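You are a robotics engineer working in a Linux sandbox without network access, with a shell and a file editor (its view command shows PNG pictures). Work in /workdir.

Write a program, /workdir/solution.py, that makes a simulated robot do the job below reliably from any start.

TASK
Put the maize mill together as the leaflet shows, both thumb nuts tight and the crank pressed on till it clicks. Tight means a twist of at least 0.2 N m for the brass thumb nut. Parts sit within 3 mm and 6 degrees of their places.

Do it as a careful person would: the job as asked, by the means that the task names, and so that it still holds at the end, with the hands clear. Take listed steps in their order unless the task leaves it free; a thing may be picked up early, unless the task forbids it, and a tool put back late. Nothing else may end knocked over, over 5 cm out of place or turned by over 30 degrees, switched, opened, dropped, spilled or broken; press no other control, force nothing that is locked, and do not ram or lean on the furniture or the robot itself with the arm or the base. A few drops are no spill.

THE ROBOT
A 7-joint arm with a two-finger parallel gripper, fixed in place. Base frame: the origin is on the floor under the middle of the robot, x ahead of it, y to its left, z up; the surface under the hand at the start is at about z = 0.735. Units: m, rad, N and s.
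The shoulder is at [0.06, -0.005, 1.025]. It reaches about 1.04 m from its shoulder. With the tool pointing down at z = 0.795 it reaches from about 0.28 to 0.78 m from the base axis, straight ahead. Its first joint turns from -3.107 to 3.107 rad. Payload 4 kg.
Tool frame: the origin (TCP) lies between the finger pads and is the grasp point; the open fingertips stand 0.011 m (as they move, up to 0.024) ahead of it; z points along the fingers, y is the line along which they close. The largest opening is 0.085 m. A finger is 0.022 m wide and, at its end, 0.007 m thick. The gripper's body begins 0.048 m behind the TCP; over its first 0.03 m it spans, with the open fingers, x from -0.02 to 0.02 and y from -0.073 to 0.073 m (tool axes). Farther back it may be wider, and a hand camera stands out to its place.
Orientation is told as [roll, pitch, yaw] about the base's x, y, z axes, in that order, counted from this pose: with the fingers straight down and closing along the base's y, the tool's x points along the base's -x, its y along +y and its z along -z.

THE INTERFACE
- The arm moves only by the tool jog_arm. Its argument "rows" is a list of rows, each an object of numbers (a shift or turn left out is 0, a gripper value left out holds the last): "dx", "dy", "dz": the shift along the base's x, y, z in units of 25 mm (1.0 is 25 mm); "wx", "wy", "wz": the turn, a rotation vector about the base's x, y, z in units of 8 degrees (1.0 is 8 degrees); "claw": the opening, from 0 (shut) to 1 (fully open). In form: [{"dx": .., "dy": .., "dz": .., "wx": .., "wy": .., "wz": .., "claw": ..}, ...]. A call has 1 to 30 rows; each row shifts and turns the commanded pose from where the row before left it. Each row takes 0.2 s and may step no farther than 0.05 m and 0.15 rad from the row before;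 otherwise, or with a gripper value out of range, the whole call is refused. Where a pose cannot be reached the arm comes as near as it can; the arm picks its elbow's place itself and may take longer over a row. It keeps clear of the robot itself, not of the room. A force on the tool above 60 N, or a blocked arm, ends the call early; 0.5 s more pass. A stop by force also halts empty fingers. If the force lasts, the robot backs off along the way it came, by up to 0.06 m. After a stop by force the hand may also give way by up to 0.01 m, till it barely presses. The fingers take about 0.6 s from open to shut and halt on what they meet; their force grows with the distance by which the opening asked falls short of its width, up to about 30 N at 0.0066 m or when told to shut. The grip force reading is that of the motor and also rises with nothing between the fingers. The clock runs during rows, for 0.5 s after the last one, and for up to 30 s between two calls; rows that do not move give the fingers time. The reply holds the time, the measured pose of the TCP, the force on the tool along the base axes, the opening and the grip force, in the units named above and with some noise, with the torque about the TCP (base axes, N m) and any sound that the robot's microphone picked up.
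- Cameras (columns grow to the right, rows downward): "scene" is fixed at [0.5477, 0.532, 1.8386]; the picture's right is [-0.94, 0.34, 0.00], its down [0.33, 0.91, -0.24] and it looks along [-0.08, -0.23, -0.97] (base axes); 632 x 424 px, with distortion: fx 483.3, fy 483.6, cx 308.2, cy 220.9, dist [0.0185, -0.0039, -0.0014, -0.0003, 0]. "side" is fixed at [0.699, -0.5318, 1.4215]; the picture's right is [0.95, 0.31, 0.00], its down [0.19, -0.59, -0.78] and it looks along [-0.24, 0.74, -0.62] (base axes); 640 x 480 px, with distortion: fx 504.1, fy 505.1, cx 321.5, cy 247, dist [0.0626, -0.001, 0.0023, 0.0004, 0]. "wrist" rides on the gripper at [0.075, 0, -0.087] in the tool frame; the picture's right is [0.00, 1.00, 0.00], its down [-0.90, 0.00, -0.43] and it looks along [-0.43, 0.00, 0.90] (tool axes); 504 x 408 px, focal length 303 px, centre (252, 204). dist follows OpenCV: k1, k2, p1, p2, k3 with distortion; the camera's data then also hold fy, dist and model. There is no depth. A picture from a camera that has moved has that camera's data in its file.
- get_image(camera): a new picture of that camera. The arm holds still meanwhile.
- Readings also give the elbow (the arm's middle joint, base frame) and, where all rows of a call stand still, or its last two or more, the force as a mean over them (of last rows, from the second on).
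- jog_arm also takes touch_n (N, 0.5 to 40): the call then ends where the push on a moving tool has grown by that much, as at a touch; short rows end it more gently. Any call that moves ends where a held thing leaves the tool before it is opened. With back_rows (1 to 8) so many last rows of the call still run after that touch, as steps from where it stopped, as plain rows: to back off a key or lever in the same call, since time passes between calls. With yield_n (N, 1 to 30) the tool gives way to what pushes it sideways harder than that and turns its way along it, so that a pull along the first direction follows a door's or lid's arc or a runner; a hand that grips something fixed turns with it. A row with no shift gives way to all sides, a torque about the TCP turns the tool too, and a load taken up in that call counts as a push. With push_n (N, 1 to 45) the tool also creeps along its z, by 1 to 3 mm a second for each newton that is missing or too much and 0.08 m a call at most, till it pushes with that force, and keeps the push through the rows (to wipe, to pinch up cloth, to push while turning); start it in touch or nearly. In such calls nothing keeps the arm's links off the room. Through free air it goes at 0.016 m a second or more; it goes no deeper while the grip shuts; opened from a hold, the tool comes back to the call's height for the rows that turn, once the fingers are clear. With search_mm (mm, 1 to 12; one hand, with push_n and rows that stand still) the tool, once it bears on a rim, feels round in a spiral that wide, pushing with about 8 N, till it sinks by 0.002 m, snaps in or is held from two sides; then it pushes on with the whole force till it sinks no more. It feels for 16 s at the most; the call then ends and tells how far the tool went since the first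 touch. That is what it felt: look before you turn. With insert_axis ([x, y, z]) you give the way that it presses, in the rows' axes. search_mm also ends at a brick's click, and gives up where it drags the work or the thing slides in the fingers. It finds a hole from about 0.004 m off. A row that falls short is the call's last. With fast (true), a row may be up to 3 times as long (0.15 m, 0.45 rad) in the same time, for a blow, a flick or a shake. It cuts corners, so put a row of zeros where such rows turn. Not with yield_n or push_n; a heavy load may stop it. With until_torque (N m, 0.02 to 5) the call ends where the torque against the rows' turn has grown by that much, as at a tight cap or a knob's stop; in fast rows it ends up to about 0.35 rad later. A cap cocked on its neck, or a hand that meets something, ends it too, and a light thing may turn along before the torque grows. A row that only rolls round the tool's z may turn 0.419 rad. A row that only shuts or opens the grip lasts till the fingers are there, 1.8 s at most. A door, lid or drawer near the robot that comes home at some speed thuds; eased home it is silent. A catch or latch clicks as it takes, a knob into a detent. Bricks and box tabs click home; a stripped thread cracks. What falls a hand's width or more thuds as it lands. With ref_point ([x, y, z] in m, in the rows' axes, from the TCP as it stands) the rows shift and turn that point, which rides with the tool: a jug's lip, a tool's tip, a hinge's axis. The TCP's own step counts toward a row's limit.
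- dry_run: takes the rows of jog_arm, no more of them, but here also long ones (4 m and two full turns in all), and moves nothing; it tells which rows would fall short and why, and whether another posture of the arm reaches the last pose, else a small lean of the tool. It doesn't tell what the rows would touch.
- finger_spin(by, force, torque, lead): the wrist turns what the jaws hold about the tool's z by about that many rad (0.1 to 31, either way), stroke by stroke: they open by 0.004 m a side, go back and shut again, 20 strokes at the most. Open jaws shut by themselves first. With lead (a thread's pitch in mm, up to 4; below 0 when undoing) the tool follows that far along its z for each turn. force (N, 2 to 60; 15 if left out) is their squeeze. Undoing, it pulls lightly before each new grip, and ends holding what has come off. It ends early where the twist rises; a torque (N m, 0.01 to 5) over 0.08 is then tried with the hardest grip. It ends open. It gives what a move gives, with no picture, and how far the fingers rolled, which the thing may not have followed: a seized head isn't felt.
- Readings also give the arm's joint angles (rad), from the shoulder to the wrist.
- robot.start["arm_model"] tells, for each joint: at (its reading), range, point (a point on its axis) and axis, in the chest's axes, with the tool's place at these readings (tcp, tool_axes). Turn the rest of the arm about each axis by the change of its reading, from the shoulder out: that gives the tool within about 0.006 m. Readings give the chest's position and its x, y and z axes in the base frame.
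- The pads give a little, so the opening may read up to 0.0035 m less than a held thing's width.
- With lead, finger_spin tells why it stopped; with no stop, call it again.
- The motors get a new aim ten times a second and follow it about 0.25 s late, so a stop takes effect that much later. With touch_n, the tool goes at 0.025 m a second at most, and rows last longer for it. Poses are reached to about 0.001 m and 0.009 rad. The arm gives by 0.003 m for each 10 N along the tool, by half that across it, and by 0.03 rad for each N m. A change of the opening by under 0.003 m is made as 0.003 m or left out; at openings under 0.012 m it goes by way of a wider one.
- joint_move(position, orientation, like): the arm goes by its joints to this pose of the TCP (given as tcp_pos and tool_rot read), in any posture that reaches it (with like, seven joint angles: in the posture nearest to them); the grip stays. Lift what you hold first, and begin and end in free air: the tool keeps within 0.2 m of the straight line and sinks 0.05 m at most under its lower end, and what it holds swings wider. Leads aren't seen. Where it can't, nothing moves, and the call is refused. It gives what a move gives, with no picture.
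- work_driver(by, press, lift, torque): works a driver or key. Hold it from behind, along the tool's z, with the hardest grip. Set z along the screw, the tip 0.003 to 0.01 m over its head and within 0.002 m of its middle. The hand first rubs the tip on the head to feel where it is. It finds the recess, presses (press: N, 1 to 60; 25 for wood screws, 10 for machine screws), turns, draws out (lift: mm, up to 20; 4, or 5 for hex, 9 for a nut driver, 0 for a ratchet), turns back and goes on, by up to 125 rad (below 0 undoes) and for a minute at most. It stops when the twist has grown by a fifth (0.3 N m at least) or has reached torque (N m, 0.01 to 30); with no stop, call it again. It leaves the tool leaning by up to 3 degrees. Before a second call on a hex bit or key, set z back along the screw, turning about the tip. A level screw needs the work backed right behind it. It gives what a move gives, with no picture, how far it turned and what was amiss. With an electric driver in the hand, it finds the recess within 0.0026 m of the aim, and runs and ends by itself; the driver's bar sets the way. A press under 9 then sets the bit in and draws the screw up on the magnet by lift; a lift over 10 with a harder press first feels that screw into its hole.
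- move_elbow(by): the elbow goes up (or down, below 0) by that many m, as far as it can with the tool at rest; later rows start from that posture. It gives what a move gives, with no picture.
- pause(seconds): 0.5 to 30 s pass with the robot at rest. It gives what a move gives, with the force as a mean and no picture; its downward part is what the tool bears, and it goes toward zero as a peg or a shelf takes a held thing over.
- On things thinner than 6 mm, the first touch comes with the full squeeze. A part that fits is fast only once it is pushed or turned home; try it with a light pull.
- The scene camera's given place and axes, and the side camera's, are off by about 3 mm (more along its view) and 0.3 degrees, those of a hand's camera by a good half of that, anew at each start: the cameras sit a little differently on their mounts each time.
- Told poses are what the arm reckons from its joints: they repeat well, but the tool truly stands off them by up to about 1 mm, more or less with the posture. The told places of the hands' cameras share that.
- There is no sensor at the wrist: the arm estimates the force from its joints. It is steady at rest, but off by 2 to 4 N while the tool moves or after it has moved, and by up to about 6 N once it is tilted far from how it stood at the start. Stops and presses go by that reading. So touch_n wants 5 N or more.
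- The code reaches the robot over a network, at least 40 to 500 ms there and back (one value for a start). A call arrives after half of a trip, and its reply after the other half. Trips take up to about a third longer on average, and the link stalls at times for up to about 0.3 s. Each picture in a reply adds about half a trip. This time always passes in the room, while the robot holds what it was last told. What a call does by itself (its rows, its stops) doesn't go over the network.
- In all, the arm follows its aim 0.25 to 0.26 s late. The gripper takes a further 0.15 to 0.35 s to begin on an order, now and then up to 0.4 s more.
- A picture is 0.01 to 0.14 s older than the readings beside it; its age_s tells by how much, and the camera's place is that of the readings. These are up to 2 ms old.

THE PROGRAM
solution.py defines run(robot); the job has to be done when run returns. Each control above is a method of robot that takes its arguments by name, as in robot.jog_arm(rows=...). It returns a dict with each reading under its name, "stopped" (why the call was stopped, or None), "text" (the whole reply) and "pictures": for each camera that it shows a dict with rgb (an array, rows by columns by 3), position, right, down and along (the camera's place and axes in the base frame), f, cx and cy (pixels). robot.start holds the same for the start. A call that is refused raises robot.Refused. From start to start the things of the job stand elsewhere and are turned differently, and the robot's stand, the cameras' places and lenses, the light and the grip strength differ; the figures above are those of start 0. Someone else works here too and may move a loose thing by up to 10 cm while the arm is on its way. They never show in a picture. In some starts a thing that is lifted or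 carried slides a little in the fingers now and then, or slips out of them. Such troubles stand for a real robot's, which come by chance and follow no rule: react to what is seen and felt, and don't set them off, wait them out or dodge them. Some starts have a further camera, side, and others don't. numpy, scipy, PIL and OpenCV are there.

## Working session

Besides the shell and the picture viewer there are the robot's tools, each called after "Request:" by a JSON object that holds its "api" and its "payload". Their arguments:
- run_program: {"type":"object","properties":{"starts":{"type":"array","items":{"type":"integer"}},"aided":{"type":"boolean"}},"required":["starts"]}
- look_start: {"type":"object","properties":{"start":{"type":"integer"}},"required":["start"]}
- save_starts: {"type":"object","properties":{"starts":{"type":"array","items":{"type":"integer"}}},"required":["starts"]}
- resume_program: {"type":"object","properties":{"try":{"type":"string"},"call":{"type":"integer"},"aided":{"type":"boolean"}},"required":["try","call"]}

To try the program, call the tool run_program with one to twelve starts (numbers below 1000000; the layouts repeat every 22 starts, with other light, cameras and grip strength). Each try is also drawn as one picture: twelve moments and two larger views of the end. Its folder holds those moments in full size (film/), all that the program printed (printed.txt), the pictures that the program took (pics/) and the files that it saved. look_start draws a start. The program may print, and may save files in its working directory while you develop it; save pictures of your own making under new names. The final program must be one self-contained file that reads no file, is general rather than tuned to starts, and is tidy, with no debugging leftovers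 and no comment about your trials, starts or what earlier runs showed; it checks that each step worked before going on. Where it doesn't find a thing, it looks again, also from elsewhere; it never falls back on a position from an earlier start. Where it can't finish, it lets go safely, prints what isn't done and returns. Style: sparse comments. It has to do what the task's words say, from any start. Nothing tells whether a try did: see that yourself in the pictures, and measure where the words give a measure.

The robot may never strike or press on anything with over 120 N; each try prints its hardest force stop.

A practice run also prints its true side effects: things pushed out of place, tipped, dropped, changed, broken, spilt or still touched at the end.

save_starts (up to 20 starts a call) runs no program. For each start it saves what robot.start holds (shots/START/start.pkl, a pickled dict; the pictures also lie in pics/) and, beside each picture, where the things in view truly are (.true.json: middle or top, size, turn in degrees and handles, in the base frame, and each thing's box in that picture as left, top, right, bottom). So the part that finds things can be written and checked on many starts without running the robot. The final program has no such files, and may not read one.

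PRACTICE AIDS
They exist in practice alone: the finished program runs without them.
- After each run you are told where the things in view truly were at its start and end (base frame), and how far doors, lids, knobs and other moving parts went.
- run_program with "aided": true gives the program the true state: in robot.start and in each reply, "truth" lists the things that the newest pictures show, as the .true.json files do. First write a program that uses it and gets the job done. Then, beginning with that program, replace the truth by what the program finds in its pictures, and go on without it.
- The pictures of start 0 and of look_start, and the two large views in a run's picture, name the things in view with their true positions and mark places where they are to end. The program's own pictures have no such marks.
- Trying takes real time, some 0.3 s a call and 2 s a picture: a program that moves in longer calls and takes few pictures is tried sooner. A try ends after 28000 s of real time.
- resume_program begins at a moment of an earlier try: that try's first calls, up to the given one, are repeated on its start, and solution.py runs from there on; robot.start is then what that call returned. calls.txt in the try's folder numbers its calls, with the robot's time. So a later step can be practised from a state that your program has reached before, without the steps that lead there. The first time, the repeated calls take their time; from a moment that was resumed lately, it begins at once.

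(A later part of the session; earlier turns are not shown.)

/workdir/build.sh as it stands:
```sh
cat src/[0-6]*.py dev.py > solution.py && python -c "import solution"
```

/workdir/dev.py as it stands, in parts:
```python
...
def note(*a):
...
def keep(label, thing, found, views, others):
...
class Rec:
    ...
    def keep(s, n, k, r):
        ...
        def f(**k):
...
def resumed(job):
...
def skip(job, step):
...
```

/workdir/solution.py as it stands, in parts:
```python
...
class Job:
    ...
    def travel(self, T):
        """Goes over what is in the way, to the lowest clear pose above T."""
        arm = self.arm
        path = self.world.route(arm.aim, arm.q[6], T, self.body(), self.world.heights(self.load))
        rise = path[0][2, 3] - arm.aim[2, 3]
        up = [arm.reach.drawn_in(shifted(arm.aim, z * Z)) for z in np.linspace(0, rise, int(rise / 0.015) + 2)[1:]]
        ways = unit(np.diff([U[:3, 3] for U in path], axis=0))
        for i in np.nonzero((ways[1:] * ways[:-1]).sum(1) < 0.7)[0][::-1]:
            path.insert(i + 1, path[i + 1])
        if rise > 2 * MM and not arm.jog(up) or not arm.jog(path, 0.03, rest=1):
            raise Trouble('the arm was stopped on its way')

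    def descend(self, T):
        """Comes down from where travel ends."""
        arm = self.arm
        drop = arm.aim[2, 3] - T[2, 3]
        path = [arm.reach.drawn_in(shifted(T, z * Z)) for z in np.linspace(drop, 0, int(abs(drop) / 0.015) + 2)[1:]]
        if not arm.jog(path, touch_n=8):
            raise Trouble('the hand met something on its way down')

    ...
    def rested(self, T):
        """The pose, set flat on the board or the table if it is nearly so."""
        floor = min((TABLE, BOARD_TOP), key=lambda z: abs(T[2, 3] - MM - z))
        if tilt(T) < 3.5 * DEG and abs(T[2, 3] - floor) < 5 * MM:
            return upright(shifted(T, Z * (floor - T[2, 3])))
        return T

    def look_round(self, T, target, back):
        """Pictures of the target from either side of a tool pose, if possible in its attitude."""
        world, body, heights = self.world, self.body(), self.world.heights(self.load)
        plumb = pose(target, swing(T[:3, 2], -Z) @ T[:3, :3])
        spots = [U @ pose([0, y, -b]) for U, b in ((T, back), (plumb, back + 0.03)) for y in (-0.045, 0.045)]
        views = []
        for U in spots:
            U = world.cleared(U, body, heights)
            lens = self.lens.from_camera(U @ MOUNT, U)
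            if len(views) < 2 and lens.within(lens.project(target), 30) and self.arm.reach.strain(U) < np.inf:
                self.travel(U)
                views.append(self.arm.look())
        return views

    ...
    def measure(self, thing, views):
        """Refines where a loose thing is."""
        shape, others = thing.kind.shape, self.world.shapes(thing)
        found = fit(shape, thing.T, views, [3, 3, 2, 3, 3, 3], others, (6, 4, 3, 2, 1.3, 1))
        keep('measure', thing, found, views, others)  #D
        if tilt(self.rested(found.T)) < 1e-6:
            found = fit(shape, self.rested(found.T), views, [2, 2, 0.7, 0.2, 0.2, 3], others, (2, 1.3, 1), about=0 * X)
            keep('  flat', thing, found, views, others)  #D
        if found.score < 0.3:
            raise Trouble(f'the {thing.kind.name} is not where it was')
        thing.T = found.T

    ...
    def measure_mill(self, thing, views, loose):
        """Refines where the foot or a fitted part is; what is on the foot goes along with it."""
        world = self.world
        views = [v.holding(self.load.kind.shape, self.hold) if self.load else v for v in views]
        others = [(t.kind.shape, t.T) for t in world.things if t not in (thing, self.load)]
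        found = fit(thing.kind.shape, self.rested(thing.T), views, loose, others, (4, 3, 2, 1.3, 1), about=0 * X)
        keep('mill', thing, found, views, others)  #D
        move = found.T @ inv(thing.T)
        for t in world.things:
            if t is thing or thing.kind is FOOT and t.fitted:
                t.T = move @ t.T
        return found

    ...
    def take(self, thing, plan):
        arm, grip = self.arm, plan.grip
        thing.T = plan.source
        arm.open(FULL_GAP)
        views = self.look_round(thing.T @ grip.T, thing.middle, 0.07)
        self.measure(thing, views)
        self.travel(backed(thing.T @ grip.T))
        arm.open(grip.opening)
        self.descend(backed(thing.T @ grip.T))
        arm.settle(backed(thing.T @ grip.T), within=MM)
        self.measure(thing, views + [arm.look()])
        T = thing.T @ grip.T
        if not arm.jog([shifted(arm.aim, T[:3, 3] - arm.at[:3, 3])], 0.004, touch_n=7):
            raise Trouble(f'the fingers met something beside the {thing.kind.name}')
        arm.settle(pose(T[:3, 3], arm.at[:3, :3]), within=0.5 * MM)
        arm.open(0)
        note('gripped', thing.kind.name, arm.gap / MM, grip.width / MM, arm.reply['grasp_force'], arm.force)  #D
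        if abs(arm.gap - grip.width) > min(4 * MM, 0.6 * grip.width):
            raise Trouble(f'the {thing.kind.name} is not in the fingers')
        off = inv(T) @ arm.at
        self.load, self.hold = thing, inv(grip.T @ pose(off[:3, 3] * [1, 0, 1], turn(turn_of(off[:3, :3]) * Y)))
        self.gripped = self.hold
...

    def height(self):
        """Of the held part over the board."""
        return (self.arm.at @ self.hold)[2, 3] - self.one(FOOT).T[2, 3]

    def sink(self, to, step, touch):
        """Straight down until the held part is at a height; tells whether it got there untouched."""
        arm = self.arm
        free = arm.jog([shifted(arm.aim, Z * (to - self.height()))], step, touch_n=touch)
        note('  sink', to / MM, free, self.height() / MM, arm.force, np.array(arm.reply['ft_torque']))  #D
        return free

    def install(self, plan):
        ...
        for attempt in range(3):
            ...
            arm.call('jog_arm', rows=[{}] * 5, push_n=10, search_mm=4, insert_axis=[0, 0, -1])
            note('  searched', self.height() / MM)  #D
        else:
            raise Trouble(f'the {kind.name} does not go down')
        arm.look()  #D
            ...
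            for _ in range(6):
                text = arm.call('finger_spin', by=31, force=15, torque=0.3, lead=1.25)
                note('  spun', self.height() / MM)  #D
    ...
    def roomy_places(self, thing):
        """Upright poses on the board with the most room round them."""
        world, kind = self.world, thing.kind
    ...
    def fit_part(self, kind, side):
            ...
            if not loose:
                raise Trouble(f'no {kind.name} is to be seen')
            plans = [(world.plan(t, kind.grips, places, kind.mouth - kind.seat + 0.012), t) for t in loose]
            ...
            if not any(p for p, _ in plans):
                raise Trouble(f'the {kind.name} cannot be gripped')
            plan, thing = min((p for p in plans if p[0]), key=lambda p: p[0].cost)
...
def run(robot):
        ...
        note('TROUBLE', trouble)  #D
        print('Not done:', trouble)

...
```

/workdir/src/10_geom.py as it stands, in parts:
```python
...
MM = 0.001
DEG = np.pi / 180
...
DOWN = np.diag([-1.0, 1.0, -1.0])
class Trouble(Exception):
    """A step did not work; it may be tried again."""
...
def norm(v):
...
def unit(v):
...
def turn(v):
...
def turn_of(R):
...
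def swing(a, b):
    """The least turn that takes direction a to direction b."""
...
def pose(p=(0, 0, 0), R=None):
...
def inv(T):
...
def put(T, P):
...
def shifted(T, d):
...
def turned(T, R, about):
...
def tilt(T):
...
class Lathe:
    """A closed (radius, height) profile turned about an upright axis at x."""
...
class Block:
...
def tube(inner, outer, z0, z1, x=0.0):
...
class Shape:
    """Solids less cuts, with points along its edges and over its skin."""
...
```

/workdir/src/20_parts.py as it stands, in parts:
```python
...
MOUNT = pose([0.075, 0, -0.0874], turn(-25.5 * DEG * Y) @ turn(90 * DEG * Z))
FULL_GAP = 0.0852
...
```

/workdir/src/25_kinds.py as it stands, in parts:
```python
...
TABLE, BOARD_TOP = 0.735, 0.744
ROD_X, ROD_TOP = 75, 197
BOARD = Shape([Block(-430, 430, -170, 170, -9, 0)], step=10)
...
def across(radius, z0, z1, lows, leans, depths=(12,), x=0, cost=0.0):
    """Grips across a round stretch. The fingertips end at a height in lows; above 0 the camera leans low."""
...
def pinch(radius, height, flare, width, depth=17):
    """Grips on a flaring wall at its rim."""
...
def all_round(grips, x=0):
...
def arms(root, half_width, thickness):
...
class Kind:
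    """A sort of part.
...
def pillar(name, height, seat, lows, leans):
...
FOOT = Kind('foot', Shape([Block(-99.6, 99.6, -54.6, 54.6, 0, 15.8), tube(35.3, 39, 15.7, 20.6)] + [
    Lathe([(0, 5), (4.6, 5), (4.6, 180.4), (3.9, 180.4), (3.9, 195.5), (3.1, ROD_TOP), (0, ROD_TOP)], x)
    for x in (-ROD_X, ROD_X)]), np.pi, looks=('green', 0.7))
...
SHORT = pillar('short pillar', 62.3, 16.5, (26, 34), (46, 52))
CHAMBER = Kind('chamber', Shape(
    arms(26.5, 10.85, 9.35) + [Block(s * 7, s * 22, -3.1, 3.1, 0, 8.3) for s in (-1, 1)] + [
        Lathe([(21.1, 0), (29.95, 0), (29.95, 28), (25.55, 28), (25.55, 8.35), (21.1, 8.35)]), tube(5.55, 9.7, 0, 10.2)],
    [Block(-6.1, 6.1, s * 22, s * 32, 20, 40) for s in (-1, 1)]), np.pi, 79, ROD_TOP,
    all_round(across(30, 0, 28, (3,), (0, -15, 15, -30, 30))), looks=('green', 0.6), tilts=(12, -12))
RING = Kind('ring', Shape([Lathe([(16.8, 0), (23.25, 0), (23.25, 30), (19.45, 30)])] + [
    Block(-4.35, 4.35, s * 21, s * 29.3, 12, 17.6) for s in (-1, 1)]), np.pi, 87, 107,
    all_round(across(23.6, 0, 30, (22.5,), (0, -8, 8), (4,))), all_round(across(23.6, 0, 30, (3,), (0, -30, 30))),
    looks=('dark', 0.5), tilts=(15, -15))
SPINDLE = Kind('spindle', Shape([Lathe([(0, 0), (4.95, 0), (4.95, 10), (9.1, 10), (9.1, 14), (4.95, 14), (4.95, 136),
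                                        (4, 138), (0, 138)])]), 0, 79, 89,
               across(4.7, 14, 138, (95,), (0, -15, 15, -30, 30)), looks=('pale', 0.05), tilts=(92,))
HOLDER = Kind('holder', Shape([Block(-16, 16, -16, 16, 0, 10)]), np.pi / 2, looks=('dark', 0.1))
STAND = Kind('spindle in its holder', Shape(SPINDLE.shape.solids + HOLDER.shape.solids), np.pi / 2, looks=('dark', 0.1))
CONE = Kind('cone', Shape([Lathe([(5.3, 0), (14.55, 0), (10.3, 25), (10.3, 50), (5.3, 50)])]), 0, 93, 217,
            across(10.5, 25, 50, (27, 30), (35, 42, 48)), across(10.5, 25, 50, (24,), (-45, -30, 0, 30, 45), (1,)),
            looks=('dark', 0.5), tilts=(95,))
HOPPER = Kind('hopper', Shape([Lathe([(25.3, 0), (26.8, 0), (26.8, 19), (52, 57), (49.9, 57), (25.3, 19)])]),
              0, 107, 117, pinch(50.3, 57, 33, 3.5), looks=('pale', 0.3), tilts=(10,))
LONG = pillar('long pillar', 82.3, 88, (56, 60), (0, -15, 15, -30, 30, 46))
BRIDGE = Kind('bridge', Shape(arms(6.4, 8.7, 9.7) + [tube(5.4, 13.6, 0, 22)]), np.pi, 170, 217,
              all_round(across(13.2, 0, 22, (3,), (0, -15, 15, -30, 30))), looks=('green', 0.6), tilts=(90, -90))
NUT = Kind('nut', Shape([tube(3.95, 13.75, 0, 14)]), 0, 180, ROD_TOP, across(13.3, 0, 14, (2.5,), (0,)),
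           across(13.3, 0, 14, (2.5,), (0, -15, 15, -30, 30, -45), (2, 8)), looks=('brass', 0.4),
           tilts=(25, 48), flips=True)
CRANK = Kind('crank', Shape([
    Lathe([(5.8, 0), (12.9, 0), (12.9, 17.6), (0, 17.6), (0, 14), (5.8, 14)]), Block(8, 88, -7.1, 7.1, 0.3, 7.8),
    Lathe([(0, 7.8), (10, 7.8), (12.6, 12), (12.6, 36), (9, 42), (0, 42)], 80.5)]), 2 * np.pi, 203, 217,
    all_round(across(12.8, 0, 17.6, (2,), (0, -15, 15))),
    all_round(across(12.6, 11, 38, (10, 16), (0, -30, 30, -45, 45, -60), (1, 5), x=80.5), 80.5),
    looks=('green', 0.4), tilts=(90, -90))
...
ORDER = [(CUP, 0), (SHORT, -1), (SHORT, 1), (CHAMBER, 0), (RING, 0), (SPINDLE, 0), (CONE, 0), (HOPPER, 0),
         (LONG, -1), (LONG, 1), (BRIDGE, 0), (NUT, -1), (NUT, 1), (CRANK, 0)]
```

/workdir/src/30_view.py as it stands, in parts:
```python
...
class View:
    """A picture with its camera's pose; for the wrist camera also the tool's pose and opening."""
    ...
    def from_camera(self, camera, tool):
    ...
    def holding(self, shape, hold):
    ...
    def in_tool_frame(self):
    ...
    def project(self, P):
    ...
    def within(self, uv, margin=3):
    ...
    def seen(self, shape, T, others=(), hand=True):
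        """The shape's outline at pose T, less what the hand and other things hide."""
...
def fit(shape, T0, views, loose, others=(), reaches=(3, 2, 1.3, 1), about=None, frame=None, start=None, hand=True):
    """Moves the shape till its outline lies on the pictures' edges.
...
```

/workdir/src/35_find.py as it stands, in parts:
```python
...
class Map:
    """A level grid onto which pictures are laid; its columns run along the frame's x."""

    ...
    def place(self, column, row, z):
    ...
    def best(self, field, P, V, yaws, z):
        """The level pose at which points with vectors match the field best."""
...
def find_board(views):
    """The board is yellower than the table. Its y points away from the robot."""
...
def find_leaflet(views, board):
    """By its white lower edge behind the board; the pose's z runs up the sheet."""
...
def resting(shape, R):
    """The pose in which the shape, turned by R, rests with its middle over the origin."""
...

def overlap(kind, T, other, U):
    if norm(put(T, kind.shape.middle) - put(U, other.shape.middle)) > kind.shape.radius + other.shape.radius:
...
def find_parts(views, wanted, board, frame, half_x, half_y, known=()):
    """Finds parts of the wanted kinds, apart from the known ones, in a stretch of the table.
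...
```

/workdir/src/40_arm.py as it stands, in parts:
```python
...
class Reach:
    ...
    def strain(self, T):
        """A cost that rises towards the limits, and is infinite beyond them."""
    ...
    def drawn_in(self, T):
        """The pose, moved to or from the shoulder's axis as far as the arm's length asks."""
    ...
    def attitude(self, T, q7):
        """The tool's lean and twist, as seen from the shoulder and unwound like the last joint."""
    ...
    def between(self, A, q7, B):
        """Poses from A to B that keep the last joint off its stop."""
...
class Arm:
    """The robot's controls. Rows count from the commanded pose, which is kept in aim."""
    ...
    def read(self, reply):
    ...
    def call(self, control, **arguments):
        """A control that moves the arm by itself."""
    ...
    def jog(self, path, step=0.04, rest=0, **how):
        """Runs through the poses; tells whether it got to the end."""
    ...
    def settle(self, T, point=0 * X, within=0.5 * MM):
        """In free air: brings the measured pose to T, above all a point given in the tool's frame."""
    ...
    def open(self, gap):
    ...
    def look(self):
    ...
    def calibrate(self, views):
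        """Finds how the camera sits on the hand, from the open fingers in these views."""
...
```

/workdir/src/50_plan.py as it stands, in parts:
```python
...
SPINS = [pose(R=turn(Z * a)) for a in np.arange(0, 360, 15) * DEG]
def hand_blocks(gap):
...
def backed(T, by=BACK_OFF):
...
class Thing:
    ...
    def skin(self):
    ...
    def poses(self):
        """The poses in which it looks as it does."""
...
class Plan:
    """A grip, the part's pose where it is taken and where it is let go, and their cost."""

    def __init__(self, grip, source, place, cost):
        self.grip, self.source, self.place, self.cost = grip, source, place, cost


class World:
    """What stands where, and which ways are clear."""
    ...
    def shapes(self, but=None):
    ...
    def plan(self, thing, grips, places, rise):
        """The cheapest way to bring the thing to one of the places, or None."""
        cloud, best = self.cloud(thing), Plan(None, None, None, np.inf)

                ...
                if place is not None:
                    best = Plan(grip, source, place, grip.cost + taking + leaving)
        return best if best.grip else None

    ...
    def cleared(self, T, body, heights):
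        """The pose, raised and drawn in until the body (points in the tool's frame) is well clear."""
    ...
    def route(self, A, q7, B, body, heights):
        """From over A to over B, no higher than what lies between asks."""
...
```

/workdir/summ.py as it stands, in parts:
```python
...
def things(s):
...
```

```bash
cd /workdir && python - <<'E'
p='/workdir/src/25_kinds.py'; s=open(p).read()
a=s.index("CHAMBER = Kind("); b=s.index("BRIDGE = Kind(")
s=s[:a]+"""CHAMBER = Kind('chamber', Shape(
    arms(26.5, 10.7, 9.6) + [Block(s * 7, s * 22, -3.1, 3.1, 0, 8.3) for s in (-1, 1)] + [
        Lathe([(21.1, 0), (29.95, 0), (29.95, 28), (25.7, 28), (25.7, 8.35), (21.1, 8.35)]), tube(5.3, 9.7, 0, 10.2)],
    [Block(-6.4, 6.4, s * 22, s * 32, 20, 40) for s in (-1, 1)]), np.pi, 79, ROD_TOP,
    all_round(across(30, 0, 28, (3,), (0, -15, 15, -30, 30))), looks=('green', 0.6), tilts=(12, -12))
LUGS = Shape([Block(-4.6, 4.6, s * 21, s * 29.3, 9.8, 17) for s in (-1, 1)], step=1)
RING = Kind('ring', Shape([Lathe([(16.7, 0), (23.5, 0), (23.5, 29.8), (19.45, 29.8)])] + LUGS.solids), np.pi, 89, 107,
            all_round(across(23.5, 0, 30, (20.5,), (0, -8, 8), (4,))), all_round(across(23.5, 0, 30, (3,), (0, -30, 30))),
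            looks=('dark', 0.5), tilts=(15, -15))
SPINDLE = Kind('spindle', Shape([Lathe([(0, 0), (4.85, 0), (4.85, 10.3), (9.3, 10.3), (9.3, 13.8), (4.85, 13.8),
                                        (4.85, 136), (3.9, 138), (0, 138)])]), 0, 79, 89,
               across(5, 14, 138, (90,), (0, -15, 15, -30, 30)), looks=('pale', 0.05), tilts=(92,))
HOLDER = Kind('holder', Shape([Block(-16, 16, -16, 16, 0, 10)]), np.pi / 2, looks=('dark', 0.1))
STAND = Kind('spindle in its holder', Shape(SPINDLE.shape.solids + HOLDER.shape.solids), np.pi / 2, looks=('dark', 0.1))
CONE = Kind('cone', Shape([Lathe([(5.3, 0), (14.95, 0), (11.1, 23.6), (9, 23.6), (9, 49.5), (5.3, 49.5)])]), 0, 93, 217,
            across(10.5, 25, 50, (28, 31), (35, 42, 48)), across(10.5, 25, 50, (24,), (-45, -30, 0, 30, 45), (1,)),
            looks=('dark', 0.5), tilts=(95,))
HOPPER = Kind('hopper', Shape([Lathe([(25.1, 0), (28.8, 0), (28.8, 18.7), (52.1, 56.1), (51.9, 56.5), (49.2, 56.5),
                                      (25.1, 18.7)])]), 0, 107, 119, pinch(50.2, 56.5, 32.2, 5),
              looks=('pale', 0.3), tilts=(10,))
LONG = pillar('long pillar', 82.3, 89, (46, 56), (0, -15, 15, -30, 30, 46))
"""+s[b:]
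for o,n in (("np.pi, 170, 217","np.pi, 171, 217"),("0, 180, ROD_TOP","0, 181, ROD_TOP")):
    assert o in s,o; s=s.replace(o,n)
open(p,'w').write(s)
p='/workdir/src/35_find.py'; s=open(p).read()
s=s.replace("def overlap(",'''def by_lugs(T, views):
    """The ring's pose, turned to where its lugs are seen."""
    return max((fit(LUGS, T @ pose(R=turn(Z * a)), views, [0, 0, 0, 0, 0, 1.5], [(RING.shape, T @ pose(R=turn(Z * a)))], (1.3,))
                for a in np.arange(0, 180, 4) * DEG), key=lambda f: f.score).T


def overlap(''')
open(p,'w').write(s)
p='/workdir/src/50_plan.py'; s=open(p).read()
s=s.replace('''    """A grip, the part's pose where it is taken and where it is let go, and their cost."""

    def __init__(self, grip, source, place, cost):
        self.grip, self.source, self.place, self.cost = grip, source, place, cost
''','''    """A thing, a grip, the thing's pose where it is taken and where it is let go, and their cost."""

    def __init__(self, thing, grip, source, place, cost):
        self.thing, self.grip, self.source, self.place, self.cost = thing, grip, source, place, cost
''').replace("Plan(None, None, None, np.inf)","Plan(thing, None, None, None, np.inf)").replace("Plan(grip, source, place,","Plan(thing, grip, source, place,")
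s=s.replace("""        \"\"\"The cheapest way to bring the thing to one of the places, or None.\"\"\"""","""        \"\"\"The cheapest way to bring the thing to one of the places; its cost is infinite if there is none.\"\"\"""").replace("return best if best.grip else None","return best")
open(p,'w').write(s)
E
cat > src/60_job.py <<'E'


# ---------------------------------------------------------------- the job

GUIDES = {RING: CHAMBER, SPINDLE: CHAMBER, CONE: SPINDLE, HOPPER: RING, CRANK: SPINDLE}
SURVEYS = [[(-0.035, 0, -90, np.linspace(-0.36, 0.36, 5)), (0.04, 25, -90, np.linspace(0.36, -0.36, 5))],
           [(-0.13, -10, 90, np.linspace(-0.45, 0.45, 6)), (0.03, 0, 90, np.linspace(0.4, -0.4, 4))]]


def upright(T):
    return pose(T[:3, 3], swing(T[:3, 2], Z) @ T[:3, :3])


def rested(T):
    """The pose, set flat on the board or the table if it is nearly so."""
    floor = min((TABLE, BOARD_TOP), key=lambda z: abs(T[2, 3] - MM - z))
    if tilt(T) < 3.5 * DEG and abs(T[2, 3] - floor) < 5 * MM:
        return upright(shifted(T, Z * (floor - T[2, 3])))
    return T


def apart(shape, T, U):
    """How far the shape's points lie apart at most between two poses."""
    return np.linalg.norm(put(T, shape.skin) - put(U, shape.skin), axis=1).max()


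class Job:
    def __init__(self, robot):
        self.robot, self.arm = robot, Arm(robot)
        self.world = self.lens = None
        self.load = self.grip = self.hold = None  # the thing in the fingers, and its pose in the tool's frame

    def one(self, kind):
        return next(t for t in self.world.things if t.kind is kind)

    # -- moving

    def body(self):
        points = [block.skin(0.015) for block in hand_blocks(self.arm.gap)]
        return np.vstack(points + [put(self.hold, self.load.kind.shape.skin)] if self.load else points)

    def go(self, path, step, **how):
        """A move in free air."""
        if not self.arm.jog(path, step, **how):
            raise Trouble('the arm was stopped on its way')
        self.feel()

    def feel(self):
        if self.load and self.arm.gap < max(self.grip.width - 6 * MM, 0.4 * self.grip.width):
            raise Trouble(f'the {self.load.kind.name} slipped out of the fingers')

    def travel(self, T):
        """Goes over what is in the way, to the lowest clear pose above T."""
        arm = self.arm
        path = self.world.route(arm.aim, arm.q[6], T, self.body(), self.world.heights(self.load))
        rise = path[0][2, 3] - arm.aim[2, 3]
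        if rise > 2 * MM:
            self.go([arm.reach.drawn_in(shifted(arm.aim, z * Z)) for z in np.linspace(0, rise, int(rise / 0.015) + 2)[1:]], 0.03)
        ways = unit(np.diff([U[:3, 3] for U in path], axis=0))
        for i in np.nonzero((ways[1:] * ways[:-1]).sum(1) < 0.7)[0][::-1]:
            path.insert(i + 1, path[i + 1])
        self.go(path, 0.03, rest=1)

    def descend(self, T):
        """Comes down from where travel ends."""
        arm = self.arm
        drop = arm.aim[2, 3] - T[2, 3]
        self.go([arm.reach.drawn_in(shifted(T, z * Z)) for z in np.linspace(drop, 0, int(abs(drop) / 0.015) + 2)[1:]],
                0.02, touch_n=8)

    def let_go(self):
        arm = self.arm
        if self.load:
            self.load.T = arm.at @ self.hold
        self.load = None
        arm.open(self.grip.opening)
        arm.jog([backed(arm.aim)], 0.008)

    # -- looking

    def sweep(self, board, rows):
        arm, views = self.arm, []
        for v, lean, twist, stations in rows:
            for u in stations:
                T = board @ pose([u, v, 0.255], turn(lean * DEG * X) @ turn(twist * DEG * Z) @ DOWN)
                if self.world:
                    self.travel(T)
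                else:
                    arm.jog(arm.reach.between(arm.aim, arm.q[6], arm.reach.drawn_in(T))[1:], 0.05, rest=1)
                views.append(arm.look())
        return views

    def begin(self):
        arm = self.arm
        scene = View(self.robot.start['pictures']['scene'])
        arm.open(FULL_GAP)
        views = arm.calibrate(self.sweep(find_board([scene]), SURVEYS[0]))
        board = fit(BOARD, find_board(views + [scene]), views, [10, 10, 2, 0.1, 0.1, 2], reaches=(8, 5, 3, 2, 1.3, 1)).T
        self.world, self.lens = World(arm.reach, board, find_leaflet(views + [scene], board)), views[0]
        self.take_stock(views)

    def missing(self):
        kinds = [FOOT] + [kind for kind, _ in ORDER]
        for thing in self.world.things:
            if thing.kind in kinds:
                kinds.remove(thing.kind)
        return kinds

    def take_stock(self, views):
        """Drops the loose things that are no longer seen where they were, and looks for what is missing."""
        world = self.world
        for thing in [t for t in world.things if not t.fitted and t.kind not in (FOOT, HOLDER)]:
            found = fit(thing.kind.shape, thing.T, views, [2, 2, 1, 2, 2, 2], world.shapes(thing))
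            keep('stock', thing, found, views, world.shapes(thing))  #D
            if found.score < 0.5:
                world.things.remove(thing)
        held = any(t.kind is HOLDER for t in world.things)
        wanted = [STAND if kind is SPINDLE and not held else kind for kind in self.missing()]
        known = [(t.kind, t.T) for t in world.things]
        for kind, T, merit in find_parts(views, wanted, world.board, world.board, 0.58, 0.3, known) if wanted else ():
            note('found', kind.name, merit, T[:3, 3], tilt(T) / DEG)  #D
            T = rested(by_lugs(T, views) if kind is RING else T)
            world.things += [Thing(k, T) for k in ((SPINDLE, HOLDER) if kind is STAND else (kind,))]

    def survey(self, kind):
        """Looks the table over again, from more places if need be."""
        self.travel(self.arm.aim)
        self.arm.open(FULL_GAP)
        views = []
        for rows in SURVEYS:
            views += self.sweep(self.world.board, rows)
            self.take_stock(views)
            if kind not in self.missing():
                break

    def look_round(self, T, target, back):
        """Pictures of the target from either side of a tool pose, if possible in its attitude."""
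        world, body, heights = self.world, self.body(), self.world.heights(self.load)
        plumb = pose(target, swing(T[:3, 2], -Z) @ T[:3, :3])
        spots = [U @ pose([0, y, -b]) for U, b in ((T, back), (plumb, back + 0.03)) for y in (-0.045, 0.045)]
        views = []
        for U in spots:
            U = world.cleared(U, body, heights)
            lens = self.lens.from_camera(U @ MOUNT, U)
            if len(views) < 2 and lens.within(lens.project(target), 30) and self.arm.reach.strain(U) < np.inf:
                self.travel(U)
                views.append(self.arm.look())
        return views

    def measure(self, thing, views):
        """Refines where a loose thing is."""
        shape, others = thing.kind.shape, self.world.shapes(thing)
        found = fit(shape, thing.T, views, [3, 3, 2, 3, 3, 3], others, (6, 4, 3, 2, 1.3, 1))
        keep('measure', thing, found, views, others)  #D
        if tilt(rested(found.T)) < 1e-6:
            found = fit(shape, rested(found.T), views, [2, 2, 0.7, 0.2, 0.2, 3], others, (2, 1.3, 1), about=0 * X)
            keep('  flat', thing, found, views, others)  #D
        if found.score < 0.4:
            self.world.things.remove(thing)
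            raise Trouble(f'the {thing.kind.name} is not where it was')
        thing.T = found.T

    def measure_hold(self, views):
        """Refines how the load sits in the fingers; tells whether it has slid."""
        shape, before = self.load.kind.shape, self.hold
        views = [v.in_tool_frame() for v in views]
        tcp, down = put(inv(before), 0 * X), unit(-self.arm.at[2, :3] * [1, 0, 1])
        firm = [0.3, 0.3, 0.3, 0.2, 0.15, 0.5]
        still = fit(shape, before, views[-1:], firm, about=tcp)
        starts = [turned(shifted(before, down * d * MM), turn(Y * a * DEG), 0 * X)
                  for d in np.arange(-6, 25, 3) for a in (-8, 0, 8)]
        frame = np.c_[np.cross(Y, down), Y, down]
        slid = max((fit(shape, before, views[-1:], [1, 0.4, 8, 0.5, 5, 1], (), (5, 3, 2, 1.3, 1), tcp, frame, U)
                    for U in starts), key=lambda f: f.score - 2 * apart(shape, f.T, before))
        keep('still', Thing(self.load.kind, before), still, views[-1:], [])  #D
        keep(' slid', Thing(self.load.kind, before), slid, views[-1:], [])  #D
        moved = slid.score > still.score + 0.08
        if moved:
            scores = [fit(shape, T, views, [0] * 6, reaches=(1,)).scores for T in (before, slid.T)]
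            views = [v for v, old, new in zip(views, *scores) if new >= old]
            note('SLID', self.load.kind.name, len(views), self.arm.gap / MM)  #D
        found = fit(shape, slid.T if moved else before, views, firm, about=tcp)
        keep('hold', Thing(self.load.kind, before), found, views, [])  #D
        self.hold = found.T
        return moved

    def measure_mill(self, thing, views, loose):
        """Refines where the foot or a fitted part is; what is on the foot goes along with it."""
        world = self.world
        views = [v.holding(self.load.kind.shape, self.hold) if self.load else v for v in views]
        others = [(t.kind.shape, t.T) for t in world.things if t not in (thing, self.load)]
        found = fit(thing.kind.shape, rested(thing.T), views, loose, others, (4, 3, 2, 1.3, 1), about=0 * X)
        keep('mill', thing, found, views, others)  #D
        move = found.T @ inv(thing.T)
        for t in world.things:
            if t is thing or thing.kind is FOOT and t.fitted:
                t.T = move @ t.T
        return found

    # -- handling

    def take(self, plan):
        """Grips and lifts the thing, unless a close look shows that the plan has to be made anew."""
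        arm, thing, grip = self.arm, plan.thing, plan.grip
        thing.T, self.grip = plan.source, grip
        arm.open(FULL_GAP)
        views = self.look_round(thing.T @ grip.T, thing.middle, 0.07)
        self.measure(thing, views)
        if apart(thing.kind.shape, thing.T, plan.source) > 5 * MM:
            return False
        self.travel(backed(thing.T @ grip.T))
        arm.open(grip.opening)
        self.descend(backed(thing.T @ grip.T))
        arm.settle(backed(thing.T @ grip.T), within=MM)
        self.measure(thing, views + [arm.look()])
        T = thing.T @ grip.T
        self.go([shifted(arm.aim, T[:3, 3] - arm.at[:3, 3])], 0.004, touch_n=7)
        arm.settle(pose(T[:3, 3], arm.at[:3, :3]))
        arm.open(0)
        note('gripped', thing.kind.name, arm.gap / MM, grip.width / MM, arm.reply['grasp_force'], arm.force)  #D
        if abs(arm.gap - grip.width) > min(4 * MM, 0.6 * grip.width):
            raise Trouble(f'the {thing.kind.name} is not in the fingers')
        off = inv(T) @ arm.at
        self.load, self.hold = thing, inv(grip.T @ pose(off[:3, 3] * [1, 0, 1], turn(turn_of(off[:3, :3]) * Y)))
        self.go([shifted(arm.aim, 0.02 * Z)], 0.004)
        self.measure_hold([arm.look()])
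        return True

    def height(self):
        """Of the held part over the board."""
        return (self.arm.at @ self.hold)[2, 3] - self.one(FOOT).T[2, 3]

    def sink(self, to, step, touch):
        """Straight down until the held part is at a height; tells whether it got there untouched."""
        arm = self.arm
        free = arm.jog([shifted(arm.aim, Z * (to - self.height()))], step, touch_n=touch)
        note('  sink', to / MM, free, self.height() / MM, arm.force, np.array(arm.reply['ft_torque']), arm.gap / MM)  #D
        return free

    def line_up(self, relative):
        """Brings the held part just over what guides it. relative: its place in the foot's frame."""
        arm, kind, foot = self.arm, self.load.kind, self.one(FOOT)
        guide = self.one(GUIDES.get(kind, FOOT))

        def over(height):
            at = put(foot.T, relative[:3, 3] * [1, 1, 0] + (kind.mouth + height) * Z)
            if guide is not foot:
                at = put(guide.T, Z * put(inv(guide.T), at)[2])
            return pose(at, upright(foot.T @ relative)[:3, :3]) @ inv(self.hold)

        views = self.look_round(over(0.02), (over(0) @ self.hold)[:3, 3], 0.01)
        self.travel(over(0.02))
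        views.append(arm.look())
        self.measure_hold(views)
        self.descend(over(0.012))
        for _ in range(4):
            views.append(arm.look())
            slid = self.measure_hold(views[-2:])
            self.measure_mill(foot, views, [2, 2, 0.4, 0.05, 0.05, 1])
            if guide is not foot:
                self.measure_mill(guide, views, [1, 1, 0.5, 1, 1, 1])
            arm.settle(over(0.012 if slid else 0.004), self.hold[:3, 3])
            if not slid:
                return

    def lower(self):
        """Slides the held part down its guide until it bears on its seat, or on the thread or catch above that."""
        arm, kind = self.arm, self.load.kind
        stop = kind.mouth - 0.002 if kind in (NUT, CRANK) else kind.seat
        entered = kind.mouth - (0.02 if kind.mouth == ROD_TOP * MM else 0.006)
        for _ in range(3):
            for to, step in ((max(entered, stop + 0.003), 1.2 * MM), (stop + 0.005, 4 * MM), (kind.seat - 0.008, MM)):
                if self.height() > to + MM and not self.sink(to, step, 7):
                    break
            self.feel()
            if self.height() > stop + 2.5 * MM:
                self.measure_hold([arm.look()])
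            if self.height() < stop + 2.5 * MM:
                return
            arm.call('jog_arm', rows=[{}] * 5, push_n=10, search_mm=4, insert_axis=[0, 0, -1])
            note('  searched', self.height() / MM)  #D
        raise Trouble(f'the {kind.name} does not go down')

    def install(self, plan):
        arm, thing, foot = self.arm, self.load, self.one(FOOT)
        kind, relative = thing.kind, inv(foot.T) @ plan.place
        self.line_up(relative)
        self.lower()
        arm.look()  #D
        if kind is NUT:
            for _ in range(6):
                text = arm.call('finger_spin', by=31, force=15, torque=0.3, lead=1.25)
                note('  spun', self.height() / MM)  #D
                arm.look()  #D
                if self.height() < 0.183:
                    break
        if kind is CRANK:
            arm.call('jog_arm', rows=[{}] * 15, push_n=30)
            note('  pressed', self.height() / MM)  #D
            arm.look()  #D
            arm.jog([shifted(arm.aim, Z * 0.003 * arm.force[2] / 10)], 0.002)
        self.let_go()
        thing.T, thing.fitted = upright(foot.T @ relative), True
        views = [arm.look()]
        self.travel(arm.aim)
        arm.open(FULL_GAP)
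        views += self.look_round(arm.aim, thing.middle, 0.02)
        self.measure_mill(foot, views, [2, 2, 0.4, 0.05, 0.05, 1])
        self.measure_mill(thing, views, [2, 2, 3, 2, 2, 3])
        note('SEATED', kind.name, (inv(foot.T) @ thing.T)[:3, 3] / MM, tilt(thing.T) / DEG)  #D
        thing.T[2, 3] = foot.T[2, 3] + kind.seat

    def roomy_places(self, thing):
        """Upright poses on the board with the most room round them."""
        world, kind = self.world, thing.kind
        spots = put(world.board, [(u, v, 0) for u in np.arange(-0.36, 0.37, 0.02) for v in np.arange(-0.13, 0.1, 0.02)])
        spots[:, 2] = BOARD_TOP
        cloud = world.cloud(thing)
        low, tall = (cKDTree(cloud[cloud[:, 2] > BOARD_TOP + z, :2]) for z in (0.003, 0.1))
        room = np.minimum(low.query(spots[:, :2])[0], tall.query(spots[:, :2])[0] - 0.05)
        merit = np.minimum(room, kind.shape.radius + 0.05) - 0.25 * np.abs(np.hypot(*(spots - world.reach.shoulder).T[:2]) - 0.47)
        places = []
        for _ in range(3):
            spot = spots[merit.argmax()]
            merit[np.linalg.norm(spots - spot, axis=1) < 0.08] = -1
            places += [P for P in (shifted(resting(kind.shape, S[:3, :3]), spot) for S in SPINS[::2])
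                       if (world.floor(put(P, kind.shape.skin)) == BOARD_TOP).all()
                       and low.query(put(P, kind.shape.skin)[:, :2])[0].min() > 0.015]
        return places

    def set_down(self, place):
        arm, thing = self.arm, self.load
        self.travel(shifted(place, 0.03 * Z) @ inv(self.hold))
        self.measure_hold([arm.look()])
        self.descend(shifted(place, 0.015 * Z) @ inv(self.hold))
        self.measure_hold([arm.look()])
        arm.settle(shifted(place, 0.006 * Z) @ inv(self.hold), within=MM)
        self.sink(-0.006, MM, 5)
        self.let_go()
        thing.T = place

    def choose(self, kind, side):
        """The best plan for a part of this kind, and whether it leads to the mill or only to a better place."""
        world = self.world
        seat = upright(self.one(FOOT).T) @ pose([side * ROD_X * MM, 0, kind.seat])
        places = [seat @ S for S in (SPINS[::12] if kind.period else SPINS)]
        loose = [t for t in world.things if t.kind is kind and not t.fitted]
        if not loose:
            raise Trouble(f'no {kind.name} is to be seen')
        plan = min((world.plan(t, kind.grips, places, kind.mouth - kind.seat + 0.012) for t in loose), key=lambda p: p.cost)
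        if plan.grip:
            return plan, True
        plan = min((world.plan(t, [*kind.grips, *kind.spare], self.roomy_places(t), 0.02) for t in loose), key=lambda p: p.cost)
        if plan.grip:
            return plan, False
        raise Trouble(f'the {kind.name} cannot be gripped')

    def fit_part(self, kind, side):
        troubles = 0
        for _ in range(12):
            try:
                plan, final = self.choose(kind, side)
                note('PLAN', kind.name, side, final, plan.cost, 'lean', np.arccos(-plan.grip.T[2, 2] * 0.99999) / DEG)  #D
                if not self.take(plan):
                    continue
                if final:
                    return self.install(plan)
                self.set_down(plan.place)
            except Trouble as trouble:
                note('TROUBLE', trouble)  #D
                troubles += 1
                if troubles > 2 or self.load and self.arm.gap > 0.5 * self.grip.width:
                    raise
                if self.arm.gap < FULL_GAP - 0.005:
                    self.let_go()
                self.survey(kind)
        raise Trouble(f'the {kind.name} could not be got hold of')

    def work(self):
        if not resumed(self):  #D
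            self.begin()
        for step, (kind, side) in enumerate(ORDER):
            if skip(self, step): continue  #D
            self.fit_part(kind, side)
        self.travel(shifted(self.arm.aim, 0.05 * Z))


def run(robot):
    try:
        Job(robot).work()
    except Trouble as trouble:
        print('Not done:', trouble)
E
sh build.sh; echo '["008_start10"]' > resume.json
```

```text
(no output)
```

Request:
{"api": "resume_program", "payload": {"try": "008_start10", "call": 363}}

```text
start 10: the program ran to its end; ended at 1433 s after 335 calls; force stops 0; side effects: none; picture: runs/009_start10/film.png
truly, at the start (base frame, m): mill foot middle [0.451, 0.409, 0.843], turned -45.0 degrees; enamel meal cup middle [0.286, 0.346, 0.769], turned 112.0 degrees; mill chamber middle [0.324, 0.663, 0.758], turned -41.0 degrees; grinding ring middle [0.189, 0.535, 0.759], turned 55.0 degrees; mill spindle middle [0.798, 0.211, 0.813], turned -45.0 degrees; grinding cone middle [0.089, 0.639, 0.769], turned -118.0 degrees; mill hopper middle [0.642, 0.332, 0.772], turned -112.0 degrees; mill bridge middle [0.675, 0.139, 0.755], turned -46.0 degrees; short mill pillar middle [0.296, 0.605, 0.775], turned 126.0 degrees; long mill pillar middle [0.26, 0.578, 0.785], turned -45.0 degrees; short mill pillar middle [0.247, 0.767, 0.775], turned 24.0 degrees; long mill pillar middle [0.168, 0.67, 0.785], turned -45.0 degrees; mill crank middle [0.41, 0.198, 0.752], turned -130.0 degrees; brass thumb nut middle [0.395, 0.299, 0.751], turned 102.0 degrees; brass thumb nut middle [0.48, 0.095, 0.744], turned -22.0 degrees
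truly, at the end (base frame, m): mill foot middle [0.451, 0.409, 0.843], turned -45.0 degrees; enamel meal cup middle [0.451, 0.409, 0.786], turned 108.0 degrees; mill chamber middle [0.451, 0.409, 0.837], turned -45.0 degrees; grinding ring middle [0.451, 0.41, 0.848], turned 135.0 degrees; mill spindle middle [0.451, 0.409, 0.892], turned -20.0 degrees; grinding cone middle [0.451, 0.409, 0.862], turned -105.0 degrees; mill hopper middle [0.452, 0.411, 0.879], turned -125.0 degrees; mill bridge middle [0.451, 0.409, 0.926], turned 135.0 degrees; short mill pillar middle [0.504, 0.356, 0.792], turned 96.0 degrees; long mill pillar middle [0.398, 0.463, 0.874], turned -1.0 degrees; short mill pillar middle [0.398, 0.462, 0.792], turned -107.0 degrees; long mill pillar middle [0.504, 0.356, 0.874], turned -27.0 degrees; mill crank middle [0.481, 0.379, 0.967], turned -45.0 degrees; brass thumb nut middle [0.398, 0.462, 0.932], turned -137.0 degrees; brass thumb nut middle [0.504, 0.356, 0.932], turned -116.0 degrees; mill parts board middle [0.437, 0.395, 0.745], turned -45.0 degrees
truly, parts that move: meter cupboard door turns from 0 (shut) to 105 (open) degrees: 0 at the start, 0 to 0 on the way, 0 at the end
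```

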